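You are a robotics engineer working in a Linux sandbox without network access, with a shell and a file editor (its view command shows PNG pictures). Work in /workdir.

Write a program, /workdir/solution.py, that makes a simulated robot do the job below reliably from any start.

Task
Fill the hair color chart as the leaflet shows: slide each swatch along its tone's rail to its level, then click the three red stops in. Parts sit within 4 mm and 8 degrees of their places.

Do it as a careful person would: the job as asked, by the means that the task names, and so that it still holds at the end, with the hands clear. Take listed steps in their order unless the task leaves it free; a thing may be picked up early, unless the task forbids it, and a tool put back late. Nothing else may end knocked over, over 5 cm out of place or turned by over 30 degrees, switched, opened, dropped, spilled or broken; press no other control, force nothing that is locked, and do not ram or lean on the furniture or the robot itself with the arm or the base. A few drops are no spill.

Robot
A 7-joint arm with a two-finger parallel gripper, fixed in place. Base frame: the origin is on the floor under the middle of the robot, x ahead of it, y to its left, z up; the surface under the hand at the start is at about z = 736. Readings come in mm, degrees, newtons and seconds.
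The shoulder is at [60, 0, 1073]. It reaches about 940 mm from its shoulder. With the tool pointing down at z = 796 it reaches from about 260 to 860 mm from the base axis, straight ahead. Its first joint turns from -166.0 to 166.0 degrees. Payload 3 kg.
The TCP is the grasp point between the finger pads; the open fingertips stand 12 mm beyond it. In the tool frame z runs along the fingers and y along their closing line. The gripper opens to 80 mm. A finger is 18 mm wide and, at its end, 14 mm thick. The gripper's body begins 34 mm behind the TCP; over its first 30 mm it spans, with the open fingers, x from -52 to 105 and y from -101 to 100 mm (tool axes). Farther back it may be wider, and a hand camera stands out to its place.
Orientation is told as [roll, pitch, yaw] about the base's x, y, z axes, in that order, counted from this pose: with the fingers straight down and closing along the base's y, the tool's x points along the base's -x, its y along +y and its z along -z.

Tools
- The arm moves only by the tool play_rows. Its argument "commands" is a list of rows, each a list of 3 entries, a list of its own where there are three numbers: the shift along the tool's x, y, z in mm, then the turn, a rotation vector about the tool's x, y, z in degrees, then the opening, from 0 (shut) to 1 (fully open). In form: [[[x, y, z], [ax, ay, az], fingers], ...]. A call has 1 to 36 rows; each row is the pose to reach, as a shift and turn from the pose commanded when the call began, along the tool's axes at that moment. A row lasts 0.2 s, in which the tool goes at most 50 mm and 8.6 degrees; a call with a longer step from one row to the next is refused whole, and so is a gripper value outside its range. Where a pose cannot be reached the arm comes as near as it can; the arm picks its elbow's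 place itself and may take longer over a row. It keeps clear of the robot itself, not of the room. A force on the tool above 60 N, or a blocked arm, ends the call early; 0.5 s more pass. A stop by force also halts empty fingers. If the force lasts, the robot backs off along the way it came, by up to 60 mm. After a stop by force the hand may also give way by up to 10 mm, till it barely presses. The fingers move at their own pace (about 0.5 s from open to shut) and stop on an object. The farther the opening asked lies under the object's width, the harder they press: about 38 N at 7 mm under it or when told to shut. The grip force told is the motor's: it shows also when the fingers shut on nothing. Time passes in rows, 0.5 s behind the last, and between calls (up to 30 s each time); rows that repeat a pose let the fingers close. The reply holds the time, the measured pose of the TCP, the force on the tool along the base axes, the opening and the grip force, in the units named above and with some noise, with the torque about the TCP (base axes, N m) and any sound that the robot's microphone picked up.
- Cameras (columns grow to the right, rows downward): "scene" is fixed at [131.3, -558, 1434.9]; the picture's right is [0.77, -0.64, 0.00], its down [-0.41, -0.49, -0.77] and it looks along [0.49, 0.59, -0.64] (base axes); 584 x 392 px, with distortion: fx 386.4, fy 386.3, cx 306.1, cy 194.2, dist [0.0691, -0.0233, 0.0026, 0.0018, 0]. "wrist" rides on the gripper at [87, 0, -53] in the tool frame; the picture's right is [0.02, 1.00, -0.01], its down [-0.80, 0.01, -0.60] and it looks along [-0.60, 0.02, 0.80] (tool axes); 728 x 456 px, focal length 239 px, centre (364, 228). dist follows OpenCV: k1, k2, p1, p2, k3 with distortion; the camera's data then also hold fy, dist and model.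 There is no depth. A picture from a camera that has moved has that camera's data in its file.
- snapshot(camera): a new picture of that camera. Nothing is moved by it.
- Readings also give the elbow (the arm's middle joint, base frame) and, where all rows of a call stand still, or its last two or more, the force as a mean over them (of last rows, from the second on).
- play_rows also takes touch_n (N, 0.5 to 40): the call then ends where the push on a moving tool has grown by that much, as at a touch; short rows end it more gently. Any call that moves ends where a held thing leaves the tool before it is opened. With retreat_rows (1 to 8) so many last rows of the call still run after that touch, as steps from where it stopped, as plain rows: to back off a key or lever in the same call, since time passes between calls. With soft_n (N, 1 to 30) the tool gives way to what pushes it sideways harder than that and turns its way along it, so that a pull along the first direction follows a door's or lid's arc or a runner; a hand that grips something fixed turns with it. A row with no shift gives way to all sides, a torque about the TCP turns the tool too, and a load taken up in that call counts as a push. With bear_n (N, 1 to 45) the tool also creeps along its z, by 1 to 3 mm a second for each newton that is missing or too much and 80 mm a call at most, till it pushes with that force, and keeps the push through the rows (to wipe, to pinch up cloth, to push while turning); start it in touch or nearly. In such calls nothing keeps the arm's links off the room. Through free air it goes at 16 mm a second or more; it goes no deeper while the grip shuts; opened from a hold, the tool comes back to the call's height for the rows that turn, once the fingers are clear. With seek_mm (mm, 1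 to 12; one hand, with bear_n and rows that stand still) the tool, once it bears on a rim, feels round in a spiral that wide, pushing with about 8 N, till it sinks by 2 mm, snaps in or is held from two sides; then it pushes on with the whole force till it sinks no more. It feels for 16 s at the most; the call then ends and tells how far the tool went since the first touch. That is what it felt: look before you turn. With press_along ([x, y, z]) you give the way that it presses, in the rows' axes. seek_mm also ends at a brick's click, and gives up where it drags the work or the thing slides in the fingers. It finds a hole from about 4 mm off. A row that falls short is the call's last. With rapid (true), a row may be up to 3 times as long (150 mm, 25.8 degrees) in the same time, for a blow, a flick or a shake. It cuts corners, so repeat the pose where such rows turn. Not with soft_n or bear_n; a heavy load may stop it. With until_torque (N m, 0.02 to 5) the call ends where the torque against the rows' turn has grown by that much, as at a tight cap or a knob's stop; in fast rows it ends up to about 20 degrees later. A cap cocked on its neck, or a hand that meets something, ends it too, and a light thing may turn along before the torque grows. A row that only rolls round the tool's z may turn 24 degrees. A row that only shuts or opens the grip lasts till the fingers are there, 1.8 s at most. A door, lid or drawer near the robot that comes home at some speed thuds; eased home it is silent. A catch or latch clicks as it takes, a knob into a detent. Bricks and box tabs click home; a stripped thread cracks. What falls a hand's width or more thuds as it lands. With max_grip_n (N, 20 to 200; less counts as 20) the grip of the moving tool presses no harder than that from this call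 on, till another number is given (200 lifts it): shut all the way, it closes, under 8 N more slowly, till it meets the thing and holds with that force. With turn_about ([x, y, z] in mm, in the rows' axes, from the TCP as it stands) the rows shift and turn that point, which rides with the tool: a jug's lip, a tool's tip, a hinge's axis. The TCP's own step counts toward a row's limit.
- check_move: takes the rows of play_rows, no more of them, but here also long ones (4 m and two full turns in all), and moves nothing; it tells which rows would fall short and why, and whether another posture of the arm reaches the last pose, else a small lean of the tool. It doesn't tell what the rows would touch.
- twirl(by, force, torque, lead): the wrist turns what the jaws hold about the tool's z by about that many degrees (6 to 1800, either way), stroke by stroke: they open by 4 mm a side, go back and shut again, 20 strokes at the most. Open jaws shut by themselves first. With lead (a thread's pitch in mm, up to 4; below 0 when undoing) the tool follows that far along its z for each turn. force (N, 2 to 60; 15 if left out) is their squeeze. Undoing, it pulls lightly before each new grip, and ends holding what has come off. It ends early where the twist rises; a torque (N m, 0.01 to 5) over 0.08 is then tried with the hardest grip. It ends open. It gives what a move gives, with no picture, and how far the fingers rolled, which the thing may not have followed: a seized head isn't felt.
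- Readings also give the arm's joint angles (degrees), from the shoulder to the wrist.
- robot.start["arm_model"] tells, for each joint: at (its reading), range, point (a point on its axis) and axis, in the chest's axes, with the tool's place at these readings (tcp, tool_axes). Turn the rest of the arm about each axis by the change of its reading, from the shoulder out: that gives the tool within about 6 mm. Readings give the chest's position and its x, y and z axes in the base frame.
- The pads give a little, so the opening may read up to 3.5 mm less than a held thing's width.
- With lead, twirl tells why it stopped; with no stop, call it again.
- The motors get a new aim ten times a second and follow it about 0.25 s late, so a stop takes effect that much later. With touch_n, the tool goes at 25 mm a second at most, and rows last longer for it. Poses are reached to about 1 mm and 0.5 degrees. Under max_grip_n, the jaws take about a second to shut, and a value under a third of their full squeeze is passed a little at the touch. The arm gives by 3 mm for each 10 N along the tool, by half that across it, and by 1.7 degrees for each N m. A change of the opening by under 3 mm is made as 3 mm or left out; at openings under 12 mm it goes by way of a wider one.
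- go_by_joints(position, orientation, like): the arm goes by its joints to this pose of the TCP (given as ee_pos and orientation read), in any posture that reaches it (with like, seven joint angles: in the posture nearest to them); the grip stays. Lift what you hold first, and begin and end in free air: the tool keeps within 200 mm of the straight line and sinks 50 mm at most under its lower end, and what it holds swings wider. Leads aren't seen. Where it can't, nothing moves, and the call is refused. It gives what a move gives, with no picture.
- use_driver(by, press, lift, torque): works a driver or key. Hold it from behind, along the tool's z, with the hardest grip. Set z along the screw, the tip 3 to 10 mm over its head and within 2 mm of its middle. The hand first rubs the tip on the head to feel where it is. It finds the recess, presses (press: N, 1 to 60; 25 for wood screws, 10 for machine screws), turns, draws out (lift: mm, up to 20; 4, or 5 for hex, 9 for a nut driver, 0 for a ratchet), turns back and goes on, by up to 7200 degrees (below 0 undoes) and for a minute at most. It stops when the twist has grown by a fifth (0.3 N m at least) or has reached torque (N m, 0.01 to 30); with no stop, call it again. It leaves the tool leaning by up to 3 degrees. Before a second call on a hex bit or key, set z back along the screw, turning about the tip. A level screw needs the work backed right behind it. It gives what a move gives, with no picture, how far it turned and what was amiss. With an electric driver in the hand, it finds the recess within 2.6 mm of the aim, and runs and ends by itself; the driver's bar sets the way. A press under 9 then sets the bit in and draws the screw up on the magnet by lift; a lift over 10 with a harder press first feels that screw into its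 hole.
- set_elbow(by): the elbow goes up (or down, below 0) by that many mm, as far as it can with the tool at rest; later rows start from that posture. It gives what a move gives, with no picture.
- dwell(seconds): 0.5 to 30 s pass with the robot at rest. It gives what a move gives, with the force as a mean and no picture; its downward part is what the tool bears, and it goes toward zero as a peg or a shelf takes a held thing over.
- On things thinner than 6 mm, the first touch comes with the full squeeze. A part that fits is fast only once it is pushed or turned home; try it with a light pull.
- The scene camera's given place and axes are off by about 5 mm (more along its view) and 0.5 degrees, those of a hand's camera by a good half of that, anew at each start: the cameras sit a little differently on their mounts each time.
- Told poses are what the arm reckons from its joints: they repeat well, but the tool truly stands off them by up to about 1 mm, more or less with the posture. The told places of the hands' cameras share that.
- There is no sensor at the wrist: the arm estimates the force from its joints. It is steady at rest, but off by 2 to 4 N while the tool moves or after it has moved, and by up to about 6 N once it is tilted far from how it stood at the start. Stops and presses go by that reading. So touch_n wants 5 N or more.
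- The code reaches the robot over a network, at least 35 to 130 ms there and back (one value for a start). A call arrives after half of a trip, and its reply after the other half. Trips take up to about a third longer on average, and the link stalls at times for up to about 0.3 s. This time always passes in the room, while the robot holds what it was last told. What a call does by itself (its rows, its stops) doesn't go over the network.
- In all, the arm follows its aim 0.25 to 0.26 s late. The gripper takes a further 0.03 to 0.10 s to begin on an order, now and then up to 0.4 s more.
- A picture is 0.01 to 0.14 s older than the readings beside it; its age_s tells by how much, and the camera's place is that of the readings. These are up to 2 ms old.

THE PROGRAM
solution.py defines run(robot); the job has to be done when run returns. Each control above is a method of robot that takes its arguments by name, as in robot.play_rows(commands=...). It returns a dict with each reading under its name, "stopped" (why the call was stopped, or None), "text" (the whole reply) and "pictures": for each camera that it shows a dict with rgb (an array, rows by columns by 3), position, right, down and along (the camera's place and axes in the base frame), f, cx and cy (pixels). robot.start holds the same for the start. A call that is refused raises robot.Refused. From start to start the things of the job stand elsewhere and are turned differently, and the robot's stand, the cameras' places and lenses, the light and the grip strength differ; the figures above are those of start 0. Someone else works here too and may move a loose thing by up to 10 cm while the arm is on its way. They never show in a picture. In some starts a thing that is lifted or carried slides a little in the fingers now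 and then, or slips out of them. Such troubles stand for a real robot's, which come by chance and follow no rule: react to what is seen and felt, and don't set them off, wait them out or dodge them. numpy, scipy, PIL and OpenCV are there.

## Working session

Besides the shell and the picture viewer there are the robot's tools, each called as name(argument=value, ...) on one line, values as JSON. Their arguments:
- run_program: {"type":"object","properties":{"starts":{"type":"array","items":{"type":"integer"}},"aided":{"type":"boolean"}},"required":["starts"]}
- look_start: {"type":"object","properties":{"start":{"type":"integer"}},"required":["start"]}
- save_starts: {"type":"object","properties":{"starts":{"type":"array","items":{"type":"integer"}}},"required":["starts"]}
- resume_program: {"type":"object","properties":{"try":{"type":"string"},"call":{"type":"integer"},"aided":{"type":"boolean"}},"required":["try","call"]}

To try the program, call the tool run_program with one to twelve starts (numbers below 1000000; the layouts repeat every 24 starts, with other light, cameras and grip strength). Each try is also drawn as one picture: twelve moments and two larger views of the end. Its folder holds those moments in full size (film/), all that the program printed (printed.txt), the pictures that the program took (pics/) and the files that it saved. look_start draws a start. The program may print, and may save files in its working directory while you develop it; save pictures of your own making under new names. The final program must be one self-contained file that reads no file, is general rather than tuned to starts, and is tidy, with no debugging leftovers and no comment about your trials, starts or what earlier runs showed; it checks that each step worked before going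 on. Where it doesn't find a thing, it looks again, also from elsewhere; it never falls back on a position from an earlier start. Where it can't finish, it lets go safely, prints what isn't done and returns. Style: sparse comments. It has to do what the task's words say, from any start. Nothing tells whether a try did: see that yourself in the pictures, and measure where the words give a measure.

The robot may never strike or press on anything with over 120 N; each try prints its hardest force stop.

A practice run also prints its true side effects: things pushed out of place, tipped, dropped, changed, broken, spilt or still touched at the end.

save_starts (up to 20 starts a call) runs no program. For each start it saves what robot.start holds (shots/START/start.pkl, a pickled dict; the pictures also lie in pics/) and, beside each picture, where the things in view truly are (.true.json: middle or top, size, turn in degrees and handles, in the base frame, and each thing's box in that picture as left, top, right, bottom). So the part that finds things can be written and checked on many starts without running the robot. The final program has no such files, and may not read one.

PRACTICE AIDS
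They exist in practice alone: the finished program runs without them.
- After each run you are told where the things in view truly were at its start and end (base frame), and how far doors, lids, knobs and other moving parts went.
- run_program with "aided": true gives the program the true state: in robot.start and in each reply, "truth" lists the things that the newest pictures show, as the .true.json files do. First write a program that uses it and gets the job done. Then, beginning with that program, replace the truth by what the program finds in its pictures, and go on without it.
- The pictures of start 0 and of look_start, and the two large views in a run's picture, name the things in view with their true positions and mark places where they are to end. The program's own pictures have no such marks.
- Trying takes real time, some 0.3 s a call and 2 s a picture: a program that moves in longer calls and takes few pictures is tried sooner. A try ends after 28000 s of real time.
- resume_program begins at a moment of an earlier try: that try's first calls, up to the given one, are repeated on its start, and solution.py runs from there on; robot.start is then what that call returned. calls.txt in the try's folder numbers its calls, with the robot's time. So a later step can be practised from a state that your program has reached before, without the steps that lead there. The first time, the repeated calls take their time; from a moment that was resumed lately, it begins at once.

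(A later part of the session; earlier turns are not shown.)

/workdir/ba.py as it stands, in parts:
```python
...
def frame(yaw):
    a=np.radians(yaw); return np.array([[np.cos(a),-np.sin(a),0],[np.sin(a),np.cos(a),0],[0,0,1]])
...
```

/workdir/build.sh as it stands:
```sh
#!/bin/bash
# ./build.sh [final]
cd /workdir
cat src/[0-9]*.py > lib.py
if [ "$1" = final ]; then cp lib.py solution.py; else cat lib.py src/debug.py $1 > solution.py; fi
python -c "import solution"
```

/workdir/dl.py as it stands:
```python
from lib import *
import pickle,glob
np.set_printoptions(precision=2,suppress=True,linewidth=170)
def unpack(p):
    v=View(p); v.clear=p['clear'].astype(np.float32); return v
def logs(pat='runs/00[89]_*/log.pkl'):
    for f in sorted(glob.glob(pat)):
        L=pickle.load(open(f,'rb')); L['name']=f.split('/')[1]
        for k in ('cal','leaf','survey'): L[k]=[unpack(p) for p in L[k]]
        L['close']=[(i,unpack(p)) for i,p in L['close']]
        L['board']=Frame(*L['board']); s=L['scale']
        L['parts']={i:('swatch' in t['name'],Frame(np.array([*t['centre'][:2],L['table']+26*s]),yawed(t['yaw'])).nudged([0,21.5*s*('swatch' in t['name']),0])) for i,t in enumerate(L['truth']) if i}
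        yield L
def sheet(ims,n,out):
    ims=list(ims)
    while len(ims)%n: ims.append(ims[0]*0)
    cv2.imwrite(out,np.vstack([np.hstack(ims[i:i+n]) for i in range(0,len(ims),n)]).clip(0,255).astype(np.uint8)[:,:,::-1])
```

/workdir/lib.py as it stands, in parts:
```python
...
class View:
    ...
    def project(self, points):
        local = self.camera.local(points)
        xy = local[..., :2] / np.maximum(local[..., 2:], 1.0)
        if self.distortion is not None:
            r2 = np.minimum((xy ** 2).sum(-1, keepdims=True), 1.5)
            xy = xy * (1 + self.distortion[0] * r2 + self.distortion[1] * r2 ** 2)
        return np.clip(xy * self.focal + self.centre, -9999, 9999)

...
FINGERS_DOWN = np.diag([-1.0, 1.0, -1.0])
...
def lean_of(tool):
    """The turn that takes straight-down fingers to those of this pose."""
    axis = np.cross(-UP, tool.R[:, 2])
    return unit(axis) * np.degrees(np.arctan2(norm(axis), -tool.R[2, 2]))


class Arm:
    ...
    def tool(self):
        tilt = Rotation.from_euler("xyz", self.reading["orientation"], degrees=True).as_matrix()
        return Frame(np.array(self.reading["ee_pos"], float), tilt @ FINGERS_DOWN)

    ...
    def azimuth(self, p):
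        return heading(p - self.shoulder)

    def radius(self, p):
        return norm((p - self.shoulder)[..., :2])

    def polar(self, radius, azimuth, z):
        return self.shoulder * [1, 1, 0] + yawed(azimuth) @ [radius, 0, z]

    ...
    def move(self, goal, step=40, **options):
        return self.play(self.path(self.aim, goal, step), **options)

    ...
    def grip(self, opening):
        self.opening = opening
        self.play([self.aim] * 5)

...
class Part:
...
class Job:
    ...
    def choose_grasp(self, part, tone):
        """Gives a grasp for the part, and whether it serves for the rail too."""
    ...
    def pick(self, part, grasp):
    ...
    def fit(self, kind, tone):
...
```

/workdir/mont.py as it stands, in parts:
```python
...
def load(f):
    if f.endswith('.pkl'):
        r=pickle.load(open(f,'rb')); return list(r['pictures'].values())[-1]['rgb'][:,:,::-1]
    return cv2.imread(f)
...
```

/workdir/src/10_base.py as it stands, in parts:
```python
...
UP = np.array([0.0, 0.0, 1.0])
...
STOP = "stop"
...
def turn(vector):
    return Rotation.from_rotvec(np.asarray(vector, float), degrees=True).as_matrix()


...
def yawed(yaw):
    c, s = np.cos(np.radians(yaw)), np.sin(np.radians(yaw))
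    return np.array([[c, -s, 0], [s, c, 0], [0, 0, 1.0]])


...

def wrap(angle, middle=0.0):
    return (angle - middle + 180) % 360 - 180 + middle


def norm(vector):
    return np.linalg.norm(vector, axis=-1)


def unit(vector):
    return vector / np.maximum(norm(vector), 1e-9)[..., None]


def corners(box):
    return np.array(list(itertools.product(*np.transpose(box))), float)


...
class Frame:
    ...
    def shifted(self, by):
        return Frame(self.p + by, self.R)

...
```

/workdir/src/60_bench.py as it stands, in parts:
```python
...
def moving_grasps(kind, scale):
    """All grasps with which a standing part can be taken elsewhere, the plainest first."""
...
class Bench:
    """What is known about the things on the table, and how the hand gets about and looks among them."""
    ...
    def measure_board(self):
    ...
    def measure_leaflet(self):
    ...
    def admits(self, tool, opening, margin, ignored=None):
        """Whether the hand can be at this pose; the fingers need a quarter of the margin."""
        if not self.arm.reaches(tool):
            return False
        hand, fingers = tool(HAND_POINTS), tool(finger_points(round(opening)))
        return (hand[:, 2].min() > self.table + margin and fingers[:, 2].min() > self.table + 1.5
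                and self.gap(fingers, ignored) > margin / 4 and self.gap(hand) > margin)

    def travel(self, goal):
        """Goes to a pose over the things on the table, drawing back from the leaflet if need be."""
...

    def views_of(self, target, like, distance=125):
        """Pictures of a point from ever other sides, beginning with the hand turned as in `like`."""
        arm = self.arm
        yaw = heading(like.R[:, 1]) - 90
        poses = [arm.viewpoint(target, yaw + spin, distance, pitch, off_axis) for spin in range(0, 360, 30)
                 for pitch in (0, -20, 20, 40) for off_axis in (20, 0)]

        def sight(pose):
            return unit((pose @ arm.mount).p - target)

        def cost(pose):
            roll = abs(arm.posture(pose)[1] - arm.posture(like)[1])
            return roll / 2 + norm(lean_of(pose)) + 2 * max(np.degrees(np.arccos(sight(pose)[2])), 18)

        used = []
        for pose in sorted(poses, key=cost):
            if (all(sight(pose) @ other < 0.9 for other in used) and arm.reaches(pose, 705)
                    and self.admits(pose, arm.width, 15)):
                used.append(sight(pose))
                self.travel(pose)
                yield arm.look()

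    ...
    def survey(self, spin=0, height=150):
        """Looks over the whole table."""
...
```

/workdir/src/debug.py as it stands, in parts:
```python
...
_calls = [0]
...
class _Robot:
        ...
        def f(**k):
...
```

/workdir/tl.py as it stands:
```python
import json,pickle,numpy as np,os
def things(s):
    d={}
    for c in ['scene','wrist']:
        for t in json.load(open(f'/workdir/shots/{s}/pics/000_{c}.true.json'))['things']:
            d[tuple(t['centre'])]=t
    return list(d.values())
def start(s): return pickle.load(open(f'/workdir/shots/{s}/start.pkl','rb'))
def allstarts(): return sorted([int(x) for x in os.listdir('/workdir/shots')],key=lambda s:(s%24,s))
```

View /workdir/v/a.png

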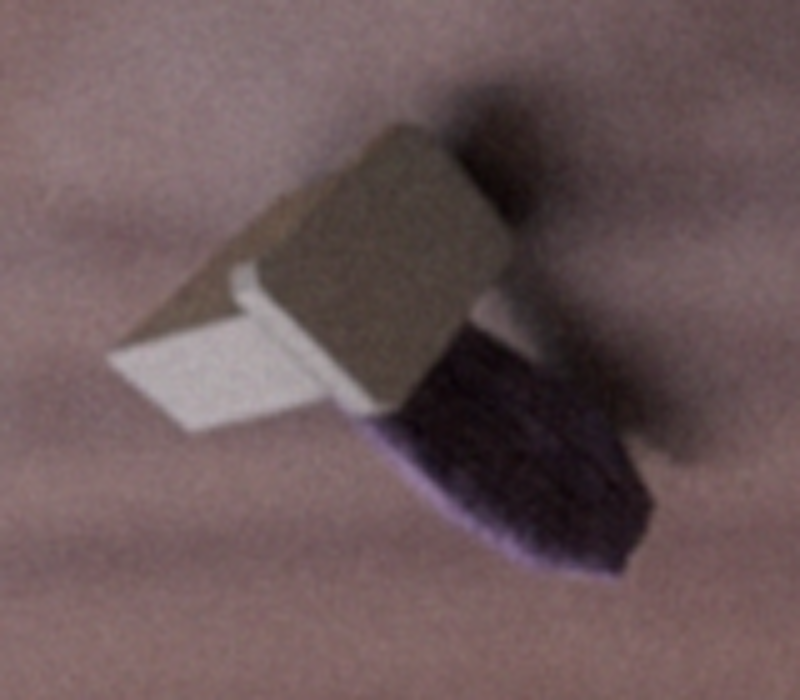

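```bash
cd /workdir && df -h . | tail -1; du -sh runs; ls runs/011_start6/pics | grep -c png; grep -c " snap [ws]" runs/011_start6/log.txt; python -c "
from tl import *
print({t['tilt'] for s in allstarts() for t in things(s) if 'leaflet' not in t['name']})
r=start(0); print([ (j['at'],j['range']) for j in r['arm_model']['joints']] if 'joints' in r['arm_model'] else r['arm_model'])"
python - <<'E'
s=open('/workdir/src/60_bench.py').read()
s=s.replace("def views_of(self, target, like, distance=125):","def views_of(self, target, like, distance=125, slant=18, apart=25):")
s=s.replace("2 * max(np.degrees(np.arccos(sight(pose)[2])), 18)","2 * abs(angle(sight(pose), UP) - slant)")
s=s.replace("all(sight(pose) @ other < 0.9 for other in used)","all(angle(sight(pose), other) > apart for other in used)")
open('/workdir/src/60_bench.py','w').write(s)
s=open('/workdir/src/10_base.py').read()
s=s.replace('''def corners(box):''','''def angle(a, b):
    return np.degrees(np.arccos(np.clip((unit(a) * unit(b)).sum(-1), -1, 1)))


def corners(box):''').replace('''def wrap(angle, middle=0.0):
    return (angle - middle''','''def wrap(degrees, middle=0.0):
    return (degrees - middle''')
open('/workdir/src/10_base.py','w').write(s)
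E
cat > src/collect2.py <<'E'

def _work(self):
    b, arm = self.bench, self.arm
    b.measure_board(); b.measure_leaflet(); b.survey()
    rng = np.random.default_rng(int(b.board.p[1] * 100) % 10000)
    for k in range(int(rng.integers(3, 8))):
        try: self.fit(*self.to_do.pop(0))
        except Trouble: arm.grip(40); arm.move(arm.aim.shifted(30 * UP))
    cases = []
    def pack(v): return dict(rgb=v.rgb.astype(np.uint8),position=v.camera.p,right=v.camera.R[:,0],down=v.camera.R[:,1],along=v.camera.R[:,2],f=v.focal[0],cx=364.,cy=228.,clear=v.clear.astype(bool))
    spots = [b.board([77, 12, 0]), b.board([-40, -70, 0]), b.board([-30, 60, 0]), b.board([70, -80, 0])]
    rng.shuffle(spots); spots = list(spots)[:3]
    order = list(rng.permutation(len(self.to_do)))
    for n, i in enumerate(order):
        kind, tone = self.to_do[i]
        try:
            part = max([p for p in b.loose if p.kind == kind], key=lambda p: p.score)
            g, d = self.choose_grasp(part, tone)
            if norm(lean_of(g.hold)) > 1: continue
            if n % 3 == 1:
                g = next((h for h in moving_grasps(kind, b.scale) if h.width > 20 and norm(lean_of(h.hold)) < 1 and b.admits(part.frame @ h.hold, h.opening, 10, part)), g)
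            self.pick(part, g)
            if n % 3 == 2 and spots: p = spots.pop(); pitch = rng.choice([0, 15, 45])
            else: p = arm.polar(np.clip(arm.radius(part.frame.p), 430, 650), arm.azimuth(part.frame.p), 0); pitch = rng.uniform(50, 80)
            p = np.array([*p[:2], b.top + 60])
            b.travel(Frame(p, yawed(arm.azimuth(p) + rng.uniform(100, 170)) @ turn([0, pitch, 0]) @ FINGERS_DOWN))
            arm.grip(80)
            T = arm.robot.snapshot(camera='wrist')['truth']
            def near(T, p): return min([t for t in T if ('stop' in t['name']) == (kind == STOP) and 'chart' not in t['name'] and all(norm(f.frame([0,-21.5*b.scale,-13*b.scale]) - t['centre']) > 4 for f in b.fitted)], key=lambda t: norm((t['centre'] - p)[:2]))
            t = near(T, p)
            target = np.array([*(t['centre'][:2] + rng.uniform(-20, 20, 2)), b.table + 20])
            views = list(itertools.islice(b.views_of(target, arm.aim, 150, 37, 36), 5))
            T = arm.robot.truths[_calls[0]]; t = near(T, np.array(t['centre']))
            print(kind, t['tilt'], round(t['centre'][2] - b.table), end='; ')
            cases.append(dict(kind=kind, target=target, truth=t, all=T, views=[pack(v) for v in views], known=[(q.kind, q.frame.p, q.frame.R) for q in b.loose + b.fitted],
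                              board=(b.board.p, b.board.R), scale=b.scale, white=b.white))
        except (Trouble, ValueError) as e:
            print(kind, e); arm.grip(40); arm.move(arm.aim.shifted(30 * UP))
        if cases: _pickle.dump(cases[-1], open(f'case{len(cases)}.pkl', 'wb'))
Job.work = _work
Bench.is_bare = lambda *a: True
E
./build.sh src/collect2.py
```

```text
/dev/vda        252G  2.7G   79G   4% /
1.2G	runs
112
111
{0, 1}
{'at': [32.4, -11.69, 0.18, 146.0, -0.09, 45.53, 32.53], 'range': [[-164.0, 164.0], [-99.0, 99.0], [-164.0, 164.0], [6.0, 174.0], [-164.0, 164.0], [-33.0, 179.0], [-209.0, 119.0]], 'point': [[60.0, 0.0, 0.0], [60.0, 0.0, 0.0], [6.0, -34.3, 309.4], [74.0, 9.2, 326.2], [354.2, 188.1, 117.0], [354.2, 188.1, 117.0], [428.7, 235.6, 10.2]], 'axis': [[0.0, 0.0, 1.0], [-0.5359, 0.8443, 0.0], [-0.171, -0.1085, 0.9793], [-0.5385, 0.8426, -0.0006], [0.6032, 0.3849, -0.6985], [-0.5394, 0.842, -0.0018], [0.0034, 0.0, -1.0]], 'slides': [False, False, False, False, False, False, False], 'tcp': [429.0, 235.6, -89.8], 'tool_axes': [[-1.0, -0.0021, -0.0034], [-0.0021, 1.0, 0.0], [0.0034, 0.0, -1.0]]}
```

run_program(starts=[11,12,13,14,15,23], aided=true)

```text
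start 11: the program ran to its end; ended at 477 s after 295 calls; force stops 0; side effects: swatchc was dropped, not set down; picture: runs/012_start11/film.png
truly, at the start (base frame, mm): color chart board middle [581.0, 155.0, 744.0], turned -177.0 degrees; hair swatch middle [376.0, 356.0, 745.0], turned -173.0 degrees; hair swatch middle [578.0, -31.0, 745.0], turned -108.0 degrees; hair swatch middle [436.0, 16.0, 745.0], turned 148.0 degrees; hair swatch middle [782.0, 417.0, 745.0], turned -161.0 degrees; hair swatch middle [637.0, -273.0, 745.0], turned 130.0 degrees; hair swatch middle [656.0, 373.0, 745.0], turned -88.0 degrees; hair swatch middle [508.0, 384.0, 745.0], turned 58.0 degrees; hair swatch middle [716.0, -168.0, 745.0], turned -179.0 degrees; hair swatch middle [488.0, -216.0, 745.0], turned 12.0 degrees; hair swatch middle [664.0, 549.0, 745.0], turned -69.0 degrees; hair swatch middle [586.0, -153.0, 745.0], turned 177.0 degrees; hair swatch middle [796.0, 301.0, 745.0], turned -68.0 degrees; rail stop middle [689.0, -93.0, 745.0], turned 145.0 degrees; rail stop middle [461.0, 530.0, 745.0], turned -48.0 degrees; rail stop middle [691.0, -18.0, 745.0], turned 103.0 degrees
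truly, at the end (base frame, mm): 
stop 103 15; stop 0 13; stop min() iterable argument is empty
7V min() iterable argument is empty
7C min() iterable argument is empty
9C min() iterable argument is empty
calls 295 real 507 troubles []

start 12: the program ran to its end; ended at 570 s after 315 calls; force stops 0; side effects: none; picture: runs/012_start12/film.png
truly, at the start (base frame, mm): color chart board middle [560.0, 128.0, 757.0], turned -94.0 degrees; hair swatch middle [368.0, 326.0, 758.0], turned -67.0 degrees; hair swatch middle [657.0, -90.0, 758.0], turned -72.0 degrees; hair swatch middle [750.0, -250.0, 758.0], turned -75.0 degrees; hair swatch middle [555.0, -49.0, 758.0], turned -119.0 degrees; hair swatch middle [703.0, 404.0, 758.0], turned 85.0 degrees; hair swatch middle [420.0, -114.0, 758.0], turned -112.0 degrees; hair swatch middle [631.0, 514.0, 758.0], turned -10.0 degrees; hair swatch middle [432.0, 454.0, 758.0], turned -96.0 degrees; hair swatch middle [567.0, 597.0, 758.0], turned 57.0 degrees; hair swatch middle [651.0, -185.0, 758.0], turned -12.0 degrees; hair swatch middle [512.0, -209.0, 758.0], turned -121.0 degrees; hair swatch middle [621.0, 353.0, 758.0], turned -126.0 degrees; rail stop middle [442.0, -40.0, 758.0], turned 51.0 degrees; rail stop middle [570.0, 414.0, 758.0], turned 4.0 degrees; rail stop middle [576.0, -137.0, 758.0], turned -119.0 degrees
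truly, at the end (base frame, mm): color chart board middle [560.0, 128.0, 757.0], turned -94.0 degrees; hair swatch middle [622.0, 172.0, 769.0], turned -95.0 degrees; hair swatch middle [555.0, 176.0, 769.0], turned -94.0 degrees; hair swatch middle [487.0, 181.0, 769.0], turned -94.0 degrees; hair swatch middle [408.0, 159.0, 758.0], turned -131.0 degrees; hair swatch middle [580.0, 393.0, 759.0], turned -153.0 degrees; hair swatch middle [438.0, -104.0, 751.0], turned 50.0 degrees; hair swatch middle [610.0, 134.0, 775.0], turned -45.0 degrees; hair swatch middle [399.0, 415.0, 759.0], turned 124.0 degrees; hair swatch middle [453.0, 465.0, 759.0], turned -84.0 degrees; hair swatch middle [608.0, -34.0, 759.0], turned 107.0 degrees; hair swatch middle [479.0, -174.0, 751.0], turned 48.0 degrees; hair swatch middle [675.0, 290.0, 759.0], turned -4.0 degrees; rail stop middle [569.0, 52.0, 775.0], turned 103.0 degrees; rail stop middle [542.0, 427.0, 755.0], turned 164.0 degrees; rail stop middle [499.0, -82.0, 758.0], turned -129.0 degrees
9N 91 13; 9C 156 5; stop 26 29; 7C 91 13; 5V 156 5; 5N 0 12; 5C 21 15; stop 180 12; 7N 13 29; stop 106 9; 9V the arm was stopped on its way
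7V 91 13; calls 315 real 557 troubles []

start 13: the program ran to its end; ended at 420 s after 257 calls; force stops 0; side effects: swatchv was dropped, not set down; picture: runs/012_start13/film.png
truly, at the start (base frame, mm): color chart board middle [659.0, -66.0, 748.0], turned -102.0 degrees; hair swatch middle [556.0, 385.0, 749.0], turned 166.0 degrees; hair swatch middle [673.0, -325.0, 749.0], turned 150.0 degrees; hair swatch middle [395.0, 258.0, 749.0], turned -124.0 degrees; hair swatch middle [449.0, -122.0, 749.0], turned -148.0 degrees; hair swatch middle [669.0, -245.0, 749.0], turned -89.0 degrees; hair swatch middle [710.0, 437.0, 749.0], turned 169.0 degrees; hair swatch middle [607.0, 194.0, 749.0], turned 72.0 degrees; hair swatch middle [492.0, -335.0, 749.0], turned -158.0 degrees; hair swatch middle [630.0, -445.0, 749.0], turned 27.0 degrees; hair swatch middle [443.0, -48.0, 749.0], turned -96.0 degrees; hair swatch middle [350.0, -159.0, 749.0], turned 125.0 degrees; hair swatch middle [820.0, 320.0, 749.0], turned 16.0 degrees; rail stop middle [605.0, -260.0, 749.0], turned -11.0 degrees; rail stop middle [812.0, 177.0, 749.0], turned 114.0 degrees; rail stop middle [796.0, -381.0, 749.0], turned -29.0 degrees
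truly, at the end (base frame, mm): color chart board middle [663.0, -51.0, 748.0], turned -101.0 degrees; hair swatch middle [709.0, -5.0, 763.0], turned -103.0 degrees; hair swatch middle [658.0, -22.0, 761.0], turned -103.0 degrees; hair swatch middle [592.0, 14.0, 761.0], turned -101.0 degrees; hair swatch middle [728.0, -45.0, 761.0], turned -101.0 degrees; hair swatch middle [653.0, -54.0, 761.0], turned -101.0 degrees; hair swatch middle [587.0, -17.0, 761.0], turned -101.0 degrees; hair swatch middle [590.0, 331.0, 749.0], turned 84.0 degrees; hair swatch middle [483.0, -317.0, 749.0], turned -162.0 degrees; hair swatch middle [508.0, -397.0, 750.0], turned -166.0 degrees; hair swatch middle [532.0, -85.0, 754.0], turned 89.0 degrees; hair swatch middle [432.0, -241.0, 749.0], turned -174.0 degrees; hair swatch middle [820.0, 320.0, 749.0], turned 16.0 degrees; rail stop middle [605.0, -260.0, 749.0], turned -11.0 degrees; rail stop middle [635.0, 209.0, 746.0], turned -63.0 degrees; rail stop middle [796.0, -381.0, 749.0], turned -29.0 degrees
7N 0 14; 7V 91 15; stop 106 11; 9N 10 19; 9C 0 14; 7C the fingers met something on the way down
calls 257 real 458 troubles ['  49 ! fit the arm was stopped on its way', '  69 ! fit it jams in the rail', ' 140 ! fit it jams in the rail']

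start 14: the program ran to its end; ended at 608 s after 357 calls; force stops 0; side effects: none; picture: runs/012_start14/film.png
truly, at the start (base frame, mm): color chart board middle [440.0, 504.0, 745.0], turned -44.0 degrees; hair swatch middle [620.0, 310.0, 746.0], turned -133.0 degrees; hair swatch middle [79.0, 555.0, 746.0], turned 144.0 degrees; hair swatch middle [676.0, 427.0, 746.0], turned -59.0 degrees; hair swatch middle [512.0, 355.0, 746.0], turned 164.0 degrees; hair swatch middle [299.0, 251.0, 746.0], turned -30.0 degrees; hair swatch middle [701.0, 173.0, 746.0], turned -90.0 degrees; hair swatch middle [484.0, 191.0, 746.0], turned 130.0 degrees; hair swatch middle [118.0, 640.0, 746.0], turned -147.0 degrees; hair swatch middle [254.0, 397.0, 746.0], turned -112.0 degrees; hair swatch middle [275.0, 616.0, 746.0], turned 135.0 degrees; hair swatch middle [347.0, 328.0, 746.0], turned 22.0 degrees; hair swatch middle [185.0, 693.0, 746.0], turned -43.0 degrees; rail stop middle [600.0, 86.0, 746.0], turned -46.0 degrees; rail stop middle [354.0, 716.0, 746.0], turned 16.0 degrees; rail stop middle [571.0, 409.0, 746.0], turned 166.0 degrees
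truly, at the end (base frame, mm): color chart board middle [440.0, 504.0, 745.0], turned -44.0 degrees; hair swatch middle [446.0, 580.0, 757.0], turned -44.0 degrees; hair swatch middle [399.0, 531.0, 757.0], turned -44.0 degrees; hair swatch middle [352.0, 483.0, 757.0], turned -44.0 degrees; hair swatch middle [467.0, 559.0, 757.0], turned -45.0 degrees; hair swatch middle [420.0, 510.0, 757.0], turned -44.0 degrees; hair swatch middle [374.0, 462.0, 757.0], turned -44.0 degrees; hair swatch middle [489.0, 538.0, 757.0], turned -44.0 degrees; hair swatch middle [138.0, 575.0, 739.0], turned -121.0 degrees; hair swatch middle [228.0, 404.0, 739.0], turned 101.0 degrees; hair swatch middle [192.0, 588.0, 739.0], turned 105.0 degrees; hair swatch middle [459.0, 526.0, 765.0], turned -80.0 degrees; hair swatch middle [230.0, 690.0, 746.0], turned 134.0 degrees; rail stop middle [421.0, 367.0, 757.0], turned -104.0 degrees; rail stop middle [329.0, 625.0, 746.0], turned -133.0 degrees; rail stop middle [630.0, 413.0, 742.0], turned -124.0 degrees
stop 106 9; 9N 156 6; 9C 95 32; stop 0 13; 7V 156 6; stop 0 24; 7C 156 6; 9V 156 6; calls 357 real 624 troubles []

start 15: the program ran to its end; ended at 571 s after 331 calls; force stops 0; side effects: none; picture: runs/012_start15/film.png
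truly, at the start (base frame, mm): color chart board middle [644.0, 196.0, 752.0], turned -82.0 degrees; hair swatch middle [727.0, 437.0, 753.0], turned 9.0 degrees; hair swatch middle [607.0, 358.0, 753.0], turned 74.0 degrees; hair swatch middle [522.0, -170.0, 753.0], turned 27.0 degrees; hair swatch middle [618.0, 560.0, 753.0], turned 147.0 degrees; hair swatch middle [345.0, 524.0, 753.0], turned 64.0 degrees; hair swatch middle [382.0, 418.0, 753.0], turned 10.0 degrees; hair swatch middle [762.0, -151.0, 753.0], turned 81.0 degrees; hair swatch middle [589.0, 17.0, 753.0], turned 8.0 degrees; hair swatch middle [558.0, 410.0, 753.0], turned -24.0 degrees; hair swatch middle [590.0, -71.0, 753.0], turned 92.0 degrees; hair swatch middle [631.0, -305.0, 753.0], turned -23.0 degrees; hair swatch middle [861.0, -113.0, 753.0], turned -5.0 degrees; rail stop middle [423.0, 81.0, 753.0], turned 77.0 degrees; rail stop middle [452.0, 550.0, 753.0], turned 161.0 degrees; rail stop middle [715.0, -39.0, 753.0], turned -7.0 degrees
truly, at the end (base frame, mm): color chart board middle [644.0, 196.0, 752.0], turned -82.0 degrees; hair swatch middle [714.0, 137.0, 764.0], turned -82.0 degrees; hair swatch middle [628.0, 243.0, 764.0], turned -82.0 degrees; hair swatch middle [559.0, 234.0, 764.0], turned -82.0 degrees; hair swatch middle [574.0, 438.0, 754.0], turned 55.0 degrees; hair swatch middle [382.0, 579.0, 753.0], turned 130.0 degrees; hair swatch middle [346.0, 504.0, 753.0], turned 17.0 degrees; hair swatch middle [647.0, 115.0, 767.0], turned -72.0 degrees; hair swatch middle [548.0, 389.0, 746.0], turned -156.0 degrees; hair swatch middle [527.0, -37.0, 746.0], turned 51.0 degrees; hair swatch middle [550.0, 102.0, 764.0], turned -39.0 degrees; hair swatch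 middle [861.0, -113.0, 753.0], turned -5.0 degrees; rail stop middle [425.0, 117.0, 754.0], turned -33.0 degrees; rail stop middle [511.0, 112.0, 754.0], turned 34.0 degrees; rail stop middle [717.0, -83.0, 754.0], turned -111.0 degrees; color chart leaflet middle [893.0, 245.0, 872.0], turned -89.0 degrees
7V 156 6; 5C 0 13; stop 103 14; 7N 156 6; 9C 0 24; stop 103 14; 5V the fingers don't hold it
7C 18 27; 5N 91 14; 9N 156 6; stop 103 14; calls 331 real 560 troubles [" 106 ! fit it doesn't go into the pocket"]

start 23: the program ran to its end; ended at 567 s after 309 calls; force stops 0; side effects: swatchv was dropped, not set down; picture: runs/012_start23/film.png
truly, at the start (base frame, mm): color chart board middle [632.0, 85.0, 756.0], turned -96.0 degrees; hair swatch middle [721.0, 311.0, 757.0], turned 119.0 degrees; hair swatch middle [492.0, -237.0, 757.0], turned -69.0 degrees; hair swatch middle [641.0, 391.0, 757.0], turned -150.0 degrees; hair swatch middle [723.0, 381.0, 757.0], turned 147.0 degrees; hair swatch middle [406.0, 284.0, 757.0], turned 127.0 degrees; hair swatch middle [432.0, 468.0, 757.0], turned 82.0 degrees; hair swatch middle [669.0, -275.0, 757.0], turned 137.0 degrees; hair swatch middle [455.0, 219.0, 757.0], turned 104.0 degrees; hair swatch middle [483.0, -98.0, 757.0], turned 157.0 degrees; hair swatch middle [626.0, 290.0, 757.0], turned 154.0 degrees; hair swatch middle [671.0, -98.0, 757.0], turned -95.0 degrees; hair swatch middle [410.0, 70.0, 757.0], turned 1.0 degrees; rail stop middle [746.0, -98.0, 757.0], turned -48.0 degrees; rail stop middle [528.0, 442.0, 757.0], turned -152.0 degrees; rail stop middle [649.0, -221.0, 757.0], turned 174.0 degrees
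truly, at the end (base frame, mm): color chart board middle [632.0, 85.0, 756.0], turned -96.0 degrees; hair swatch middle [705.0, 132.0, 770.0], turned -96.0 degrees; hair swatch middle [627.0, 140.0, 770.0], turned -96.0 degrees; hair swatch middle [550.0, 149.0, 770.0], turned -97.0 degrees; hair swatch middle [702.0, 308.0, 759.0], turned 125.0 degrees; hair swatch middle [321.0, 330.0, 749.0], turned 52.0 degrees; hair swatch middle [603.0, 112.0, 771.0], turned -8.0 degrees; hair swatch middle [548.0, -19.0, 772.0], turned -17.0 degrees; hair swatch middle [419.0, 169.0, 759.0], turned -94.0 degrees; hair swatch middle [542.0, -83.0, 759.0], turned -130.0 degrees; hair swatch middle [617.0, 284.0, 757.0], turned 175.0 degrees; hair swatch middle [660.0, -111.0, 749.0], turned 157.0 degrees; hair swatch middle [485.0, 67.0, 763.0], turned 56.0 degrees; rail stop middle [739.0, -107.0, 757.0], turned 134.0 degrees; rail stop middle [667.0, 74.0, 769.0], turned 90.0 degrees; rail stop middle [591.0, -114.0, 753.0], turned -135.0 degrees
9C 156 7; 7V 91 17; 7N 26 30; 5N 0 15; 9V 10 21; stop 84 27; 7C 91 17; stop 106 11; 5V 165 29; 9N the fingers met something on the way down
5C 156 7; stop 0 15; calls 309 real 565 troubles []
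```

```bash
cd /workdir && cat > lg <<'E'
#!/bin/bash
# lg 012_13 from to
awk -v a=$2 -v b=$3 '$1>=a && $1<=b' /workdir/runs/${1/_/_start}/log.txt | grep -vE "> (recognize|choose_grasp|board_is|is_bare)|< (find|examine) " | sed 's/stopped in row/STOP/; s/the force on the tool changed by as much a/touch/; s/ up=\[0.0, 0.0, 1.0\]//; s/ t [0-9.]*$//; s/, /,/g; s/  */ /g' | cut -c1-170
E
chmod +x lg; ./lg 012_13 48 50; ./lg 012_13 60 71; ./lg 012_13 78 90; ./lg 012_13 133 141; echo; ./lg 012_15 55 72
```

```text
 48 play 2 [ 0. 0. -30.] -> [551.1,364.3,791.3] [-0.3,0.2,-14.8] F [-0.8,-0.3,-1.3] w 8.4 
 48 > lower_into_pocket N
 49 play 17 [-301.2 -461.4 -24.8] -> [724.6,-158.3,817.3] [0.2,0.2,77.5] F [-0.1,0.4,0.6] w 0.0 STOP 16: the held thing left the tool; the command
 49 ! lower_into_pocket the arm was stopped on its way
 49 ! fit the arm was stopped on its way
 50 play 5 [0. 0. 0.] -> [724.6,-157.9,817.1] [0.2,0.3,77.4] F [-0.1,-0.4,0.5] w 39.9 
 60 play 18 [107.1 170.6 -24.8] -> [653.3,-143.1,817.4] [-0.1,-0.1,77.6] F [-0.1,-1.9,1.7] w 8.2 
 61 snap wrist
 61 < board_is_in_place True
 62 play 4 [-0.5 -0.5 31.8] -> [653.7,-142.9,785.7] [-0.1,-0.1,77.6] F [-1.0,-0.3,2.4] w 8.2 
 63 play 3 [-0.2 -0.2 1.1] -> [654.2,-141.9,784.1] [0.0,-0.1,77.6] F [-1.3,-0.4,2.1] w 8.2 
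 64 snap wrist
 65 play 8 [ 0. -0. 15.5] 6 -> [654.8,-142.0,774.7] [0.0,-0.1,77.6] F [-0.3,-0.9,3.4] w 8.2 STOP 8: touch
 65 > slide 3C
 66 play 1 [-0. 0. -0.3] -> [654.9,-142.0,774.7] [0.0,-0.1,77.6] F [-0.1,-0.9,2.9] w 8.2 
 67 play 6 [-8. -0. 0.] 9 -> [655.6,-134.2,774.9] [0.0,-0.1,77.6] F [-0.1,-0.7,2.2] w 8.2 
 68 play 23 [-115. 0.1 0.1] 9 -> [676.9,-40.9,775.0] [0.0,-0.1,77.6] F [-1.0,-1.9,1.6] w 8.2 STOP 22: the force on the tool changed by as much 
 69 play 1 [-0. -0.5 0. ] -> [676.8,-41.0,775.0] [0.0,-0.1,77.6] F [-1.0,-1.7,1.6] w 8.2 
 69 ! slide it jams in the rail
 69 ! fit it jams in the rail
 70 play 5 [0. 0. 0.] -> [676.8,-41.0,775.0] [0.0,-0.1,77.6] F [-1.0,-1.7,1.9] w 40.1 
 71 play 1 [ 0. 0. -30.] -> [676.8,-41.3,804.6] [0.0,-0.1,77.6] F [0.0,-0.7,0.1] w 40.1 
 71 > fit 3V V
 71 > find 3V V
 71 < choose_grasp [G([0. 0. 1.2] yaw-180 lean0 w12 o27),True]
 71 > examine <3V [413.3 246. 760.5] -125 s=0.93> F[413.3 246. 761.8]y-125
 78 snap wrist
 79 play 2 [ -0. -0. -30.] -> [412.6,246.8,791.6] [0.0,-0.2,55.3] F [0.1,-1.1,1.4] w 8.4 
 79 > lower_into_pocket V
 80 play 14 [ 211.1 -352.9 -24.8] -> [583.8,-126.9,816.0] [0.0,-0.2,77.5] F [0.9,-2.0,1.3] w 8.4 
 81 snap wrist
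 81 < board_is_in_place False
 81 > follow_board
 82 play 8 [-120.5 -58.6 -94.8] -> [667.0,-21.9,911.3] [0.1,-0.3,77.8] F [-1.0,0.0,0.8] w 8.4 
 83 snap wrist
 84 play 8 [118.4 58.1 125.6] -> [585.2,-125.1,784.8] [0.1,0.2,77.3] F [-0.9,-2.2,2.1] w 8.4 
 85 play 3 [-0.1 0.4 0.2] -> [585.3,-125.1,785.0] [0.1,0.2,77.3] F [-0.8,-2.4,2.3] w 8.4 
 86 snap wrist
 87 play 9 [-0. -0. 16.4] 6 -> [584.7,-124.7,774.0] [0.0,-0.1,77.7] F [0.4,-1.6,4.1] w 8.4 STOP 9: touch
 87 > slide 3V
 88 play 1 [ 0. 0. -0.3] -> [584.9,-124.7,774.0] [0.0,-0.1,77.7] F [0.6,-1.6,3.1] w 8.4 
 89 play 6 [-8. 0. -0.] 9 -> [586.2,-117.0,774.2] [0.0,-0.1,77.7] F [0.2,-2.3,1.7] w 8.4 
 90 play 24 [-115.9 0.6 -0.1] 9 -> [610.9,-3.3,774.2] [0.0,-0.1,77.7] F [-0.6,-1.5,2.3] w 8.4 
 133 play 3 [0.4 0.4 1.4] -> [655.4,-141.1,784.8] [-0.2,0.0,77.6] F [0.7,0.7,0.4] w 8.2 
 134 snap wrist
 135 play 9 [ 0. 0. 16.2] 6 -> [655.2,-140.9,774.3] [-0.2,0.0,77.6] F [0.1,-0.4,1.3] w 8.2 STOP 8: touch
 135 > slide 5C
 136 play 1 [-0. -0. -0.3] -> [655.2,-141.0,774.3] [-0.2,0.0,77.6] F [0.3,-0.5,1.1] w 8.2 
 137 play 6 [-8. -0. 0.] 9 -> [656.8,-132.9,774.7] [-0.2,0.0,77.6] F [0.2,-2.1,0.3] w 8.2 
 138 play 17 [-84.8 0.3 -0. ] 9 -> [673.5,-53.9,774.5] [-0.1,0.3,77.4] F [-1.8,-7.5,1.5] w 8.2 
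 139 play 3 [-4. 0. 0.] 9 -> [674.7,-50.1,774.4] [-0.1,0.3,77.5] F [-3.1,-9.3,0.8] w 8.2 
 140 play 1 [3.8 0.4 0.2] -> [674.1,-52.1,774.6] [-0.1,0.1,77.5] F [-1.9,-6.0,1.1] w 8.2 
 140 ! slide it jams in the rail
 140 ! fit it jams in the rail
 141 play 5 [0. 0. 0.] -> [673.6,-53.6,774.3] [-0.2,0.0,77.6] F [-0.6,-0.9,0.8] w 40.1 

 55 play 2 [ -6.2 0. -29.3] -> [669.2,419.5,796.9] [0.1,-12.0,29.1] F [-0.6,0.2,1.5] w 21.1 
 55 > find 3N N
 55 < choose_grasp [G([0. 0. 1.8] yaw-180 lean0 w12 o27),True]
 55 > examine <3N [669.8 419.7 765. ] 29 s=1.00> F[669.8 419.7 766.8]y29
 56 play 28 [ 56.2 -6.3 -50.8] -> [615.1,382.7,836.0] [-0.2,0.2,-151.2] F [-1.3,0.9,1.7] w 21.1 
 57 snap wrist
 57 < recognize <3N [670. 419.6 765. ] 29 s=0.94>
 57 < choose_grasp [G([0. 0. 1.8] yaw-180 lean0 w12 o27),True]
 57 > pick <3N [670. 419.6 765. ] 29 s=0.94> G([0. 0. 1.8] yaw-180 lean0 w12 o27)
 58 play 5 [65.8 -5.8 49. ] -> [669.7,420.1,786.7] [0.2,0.0,-150.7] F [-1.3,0.6,0.8] w 26.9 
 59 play 2 [ 0. 0.5 -0.3] -> [670.3,419.0,786.8] [0.2,0.0,-150.8] F [-0.6,0.3,0.6] w 26.9 
 60 play 6 [ 0. -0.7 20. ] 8 -> [669.5,419.6,766.8] [0.2,0.0,-150.8] F [0.3,1.2,2.4] w 26.9 
 61 play 5 [0. 0. 0.] -> [669.6,419.5,767.0] [0.2,0.0,-150.8] F [0.4,1.1,2.6] w 7.8 
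 62 snap wrist
 63 play 2 [ -0. -0. -30.] -> [670.0,419.8,797.2] [0.2,0.0,-150.8] F [-1.4,1.3,0.9] w 7.8 
 63 > lower_into_pocket N
 64 play 18 [-84.6 279.7 -24.2] -> [733.3,134.2,821.4] [-0.1,0.0,98.0] F [-1.0,-0.1,2.3] w 7.8 
 65 snap wrist
 65 < board_is_in_place True
 66 play 4 [-0.2 0.1 31.3] -> [733.4,134.3,790.3] [-0.1,0.0,98.1] F [-0.5,-0.4,1.9] w 7.8 
 67 play 3 [-0.1 0.2 1.2] -> [733.3,134.5,789.1] [0.0,0.0,97.5] F [0.6,0.4,1.5] w 7.8 
 68 snap wrist
 69 play 9 [ 0. 0. 16.] 6 -> [733.6,134.8,782.3] [0.0,0.0,97.6] F [-0.5,-0.2,1.9] w 7.8 STOP 7: touch
 70 play 1 [-0.3 -0.3 0. ] -> [733.6,134.8,782.3] [0.0,0.0,97.6] F [-0.4,-0.2,1.3] w 7.8 
 71 play 5 [0. 0. 9.2] 6 -> [734.1,134.8,782.3] [0.0,0.0,97.6] F [-1.5,-0.1,1.6] w 7.8 STOP 3: touch
 72 play 1 [ 0.1 -0.5 0. ] -> [734.1,134.9,782.3] [0.0,0.0,97.6] F [-1.4,-0.2,1.0] w 7.8 
```

```bash
cd /workdir && cat > cl.py <<'E'
from dl import *
def cases(pat='012'):
    for f in sorted(glob.glob(f'runs/{pat}_*/case*.pkl'),key=lambda f:(f.split('/')[1],int(f.split('case')[1][:-4]))):
        C=pickle.load(open(f,'rb')); C['name']=f.split('/')[1].split('start')[1]+'.'+f.split('case')[1][:-4]
        C['views']=[unpack(p) for p in C['views']]; C['board']=Frame(*C['board']); C['table']=C['board'].p[2]-12*C['scale']
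        C['known']=[Part(k,Frame(p,R)) for k,p,R in C['known']]
        yield C
def crop(v,p,half=70,z=2,im=None):
    c=v.project(np.array(p,float)); M=np.array([[z,0,half*z-c[0]*z],[0,z,half*z-c[1]*z]])
    return cv2.warpAffine(v.rgb if im is None else im,M,(int(2*half*z),)*2,flags=cv2.INTER_CUBIC),M
E
python - <<'E'
from cl import *
Cs=list(cases()); print(len(Cs),[(C['name'],C['kind'],C['truth']['tilt']) for C in Cs])
ims=[]
for C in Cs:
    if C['name'] in ('12.1','12.2','14.3','15.9','23.3'):
        ims+=[crop(v,C['truth']['centre'],75,2)[0] for v in C['views']]
sheet(ims,5,'v/a.png')
E
```

```text
47 [('11.1', 'stop', 103), ('11.2', 'stop', 0), ('12.1', '9N', 91), ('12.2', '9C', 156), ('12.3', 'stop', 26), ('12.4', '7C', 91), ('12.5', '5V', 156), ('12.6', '5N', 0), ('12.7', '5C', 21), ('12.8', 'stop', 180), ('12.9', '7N', 13), ('12.10', 'stop', 106), ('12.11', '7V', 91), ('13.1', '7N', 0), ('13.2', '7V', 91), ('13.3', 'stop', 106), ('13.4', '9N', 10), ('13.5', '9C', 0), ('14.1', 'stop', 106), ('14.2', '9N', 156), ('14.3', '9C', 95), ('14.4', 'stop', 0), ('14.5', '7V', 156), ('14.6', 'stop', 0), ('14.7', '7C', 156), ('14.8', '9V', 156), ('15.1', '7V', 156), ('15.2', '5C', 0), ('15.3', 'stop', 103), ('15.4', '7N', 156), ('15.5', '9C', 0), ('15.6', 'stop', 103), ('15.7', '7C', 18), ('15.8', '5N', 91), ('15.9', '9N', 156), ('15.10', 'stop', 103), ('23.1', '9C', 156), ('23.2', '7V', 91), ('23.3', '7N', 26), ('23.4', '5N', 0), ('23.5', '9V', 10), ('23.6', 'stop', 84), ('23.7', '7C', 91), ('23.8', 'stop', 106), ('23.9', '5V', 165), ('23.10', '5C', 156), ('23.11', 'stop', 0)]
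```

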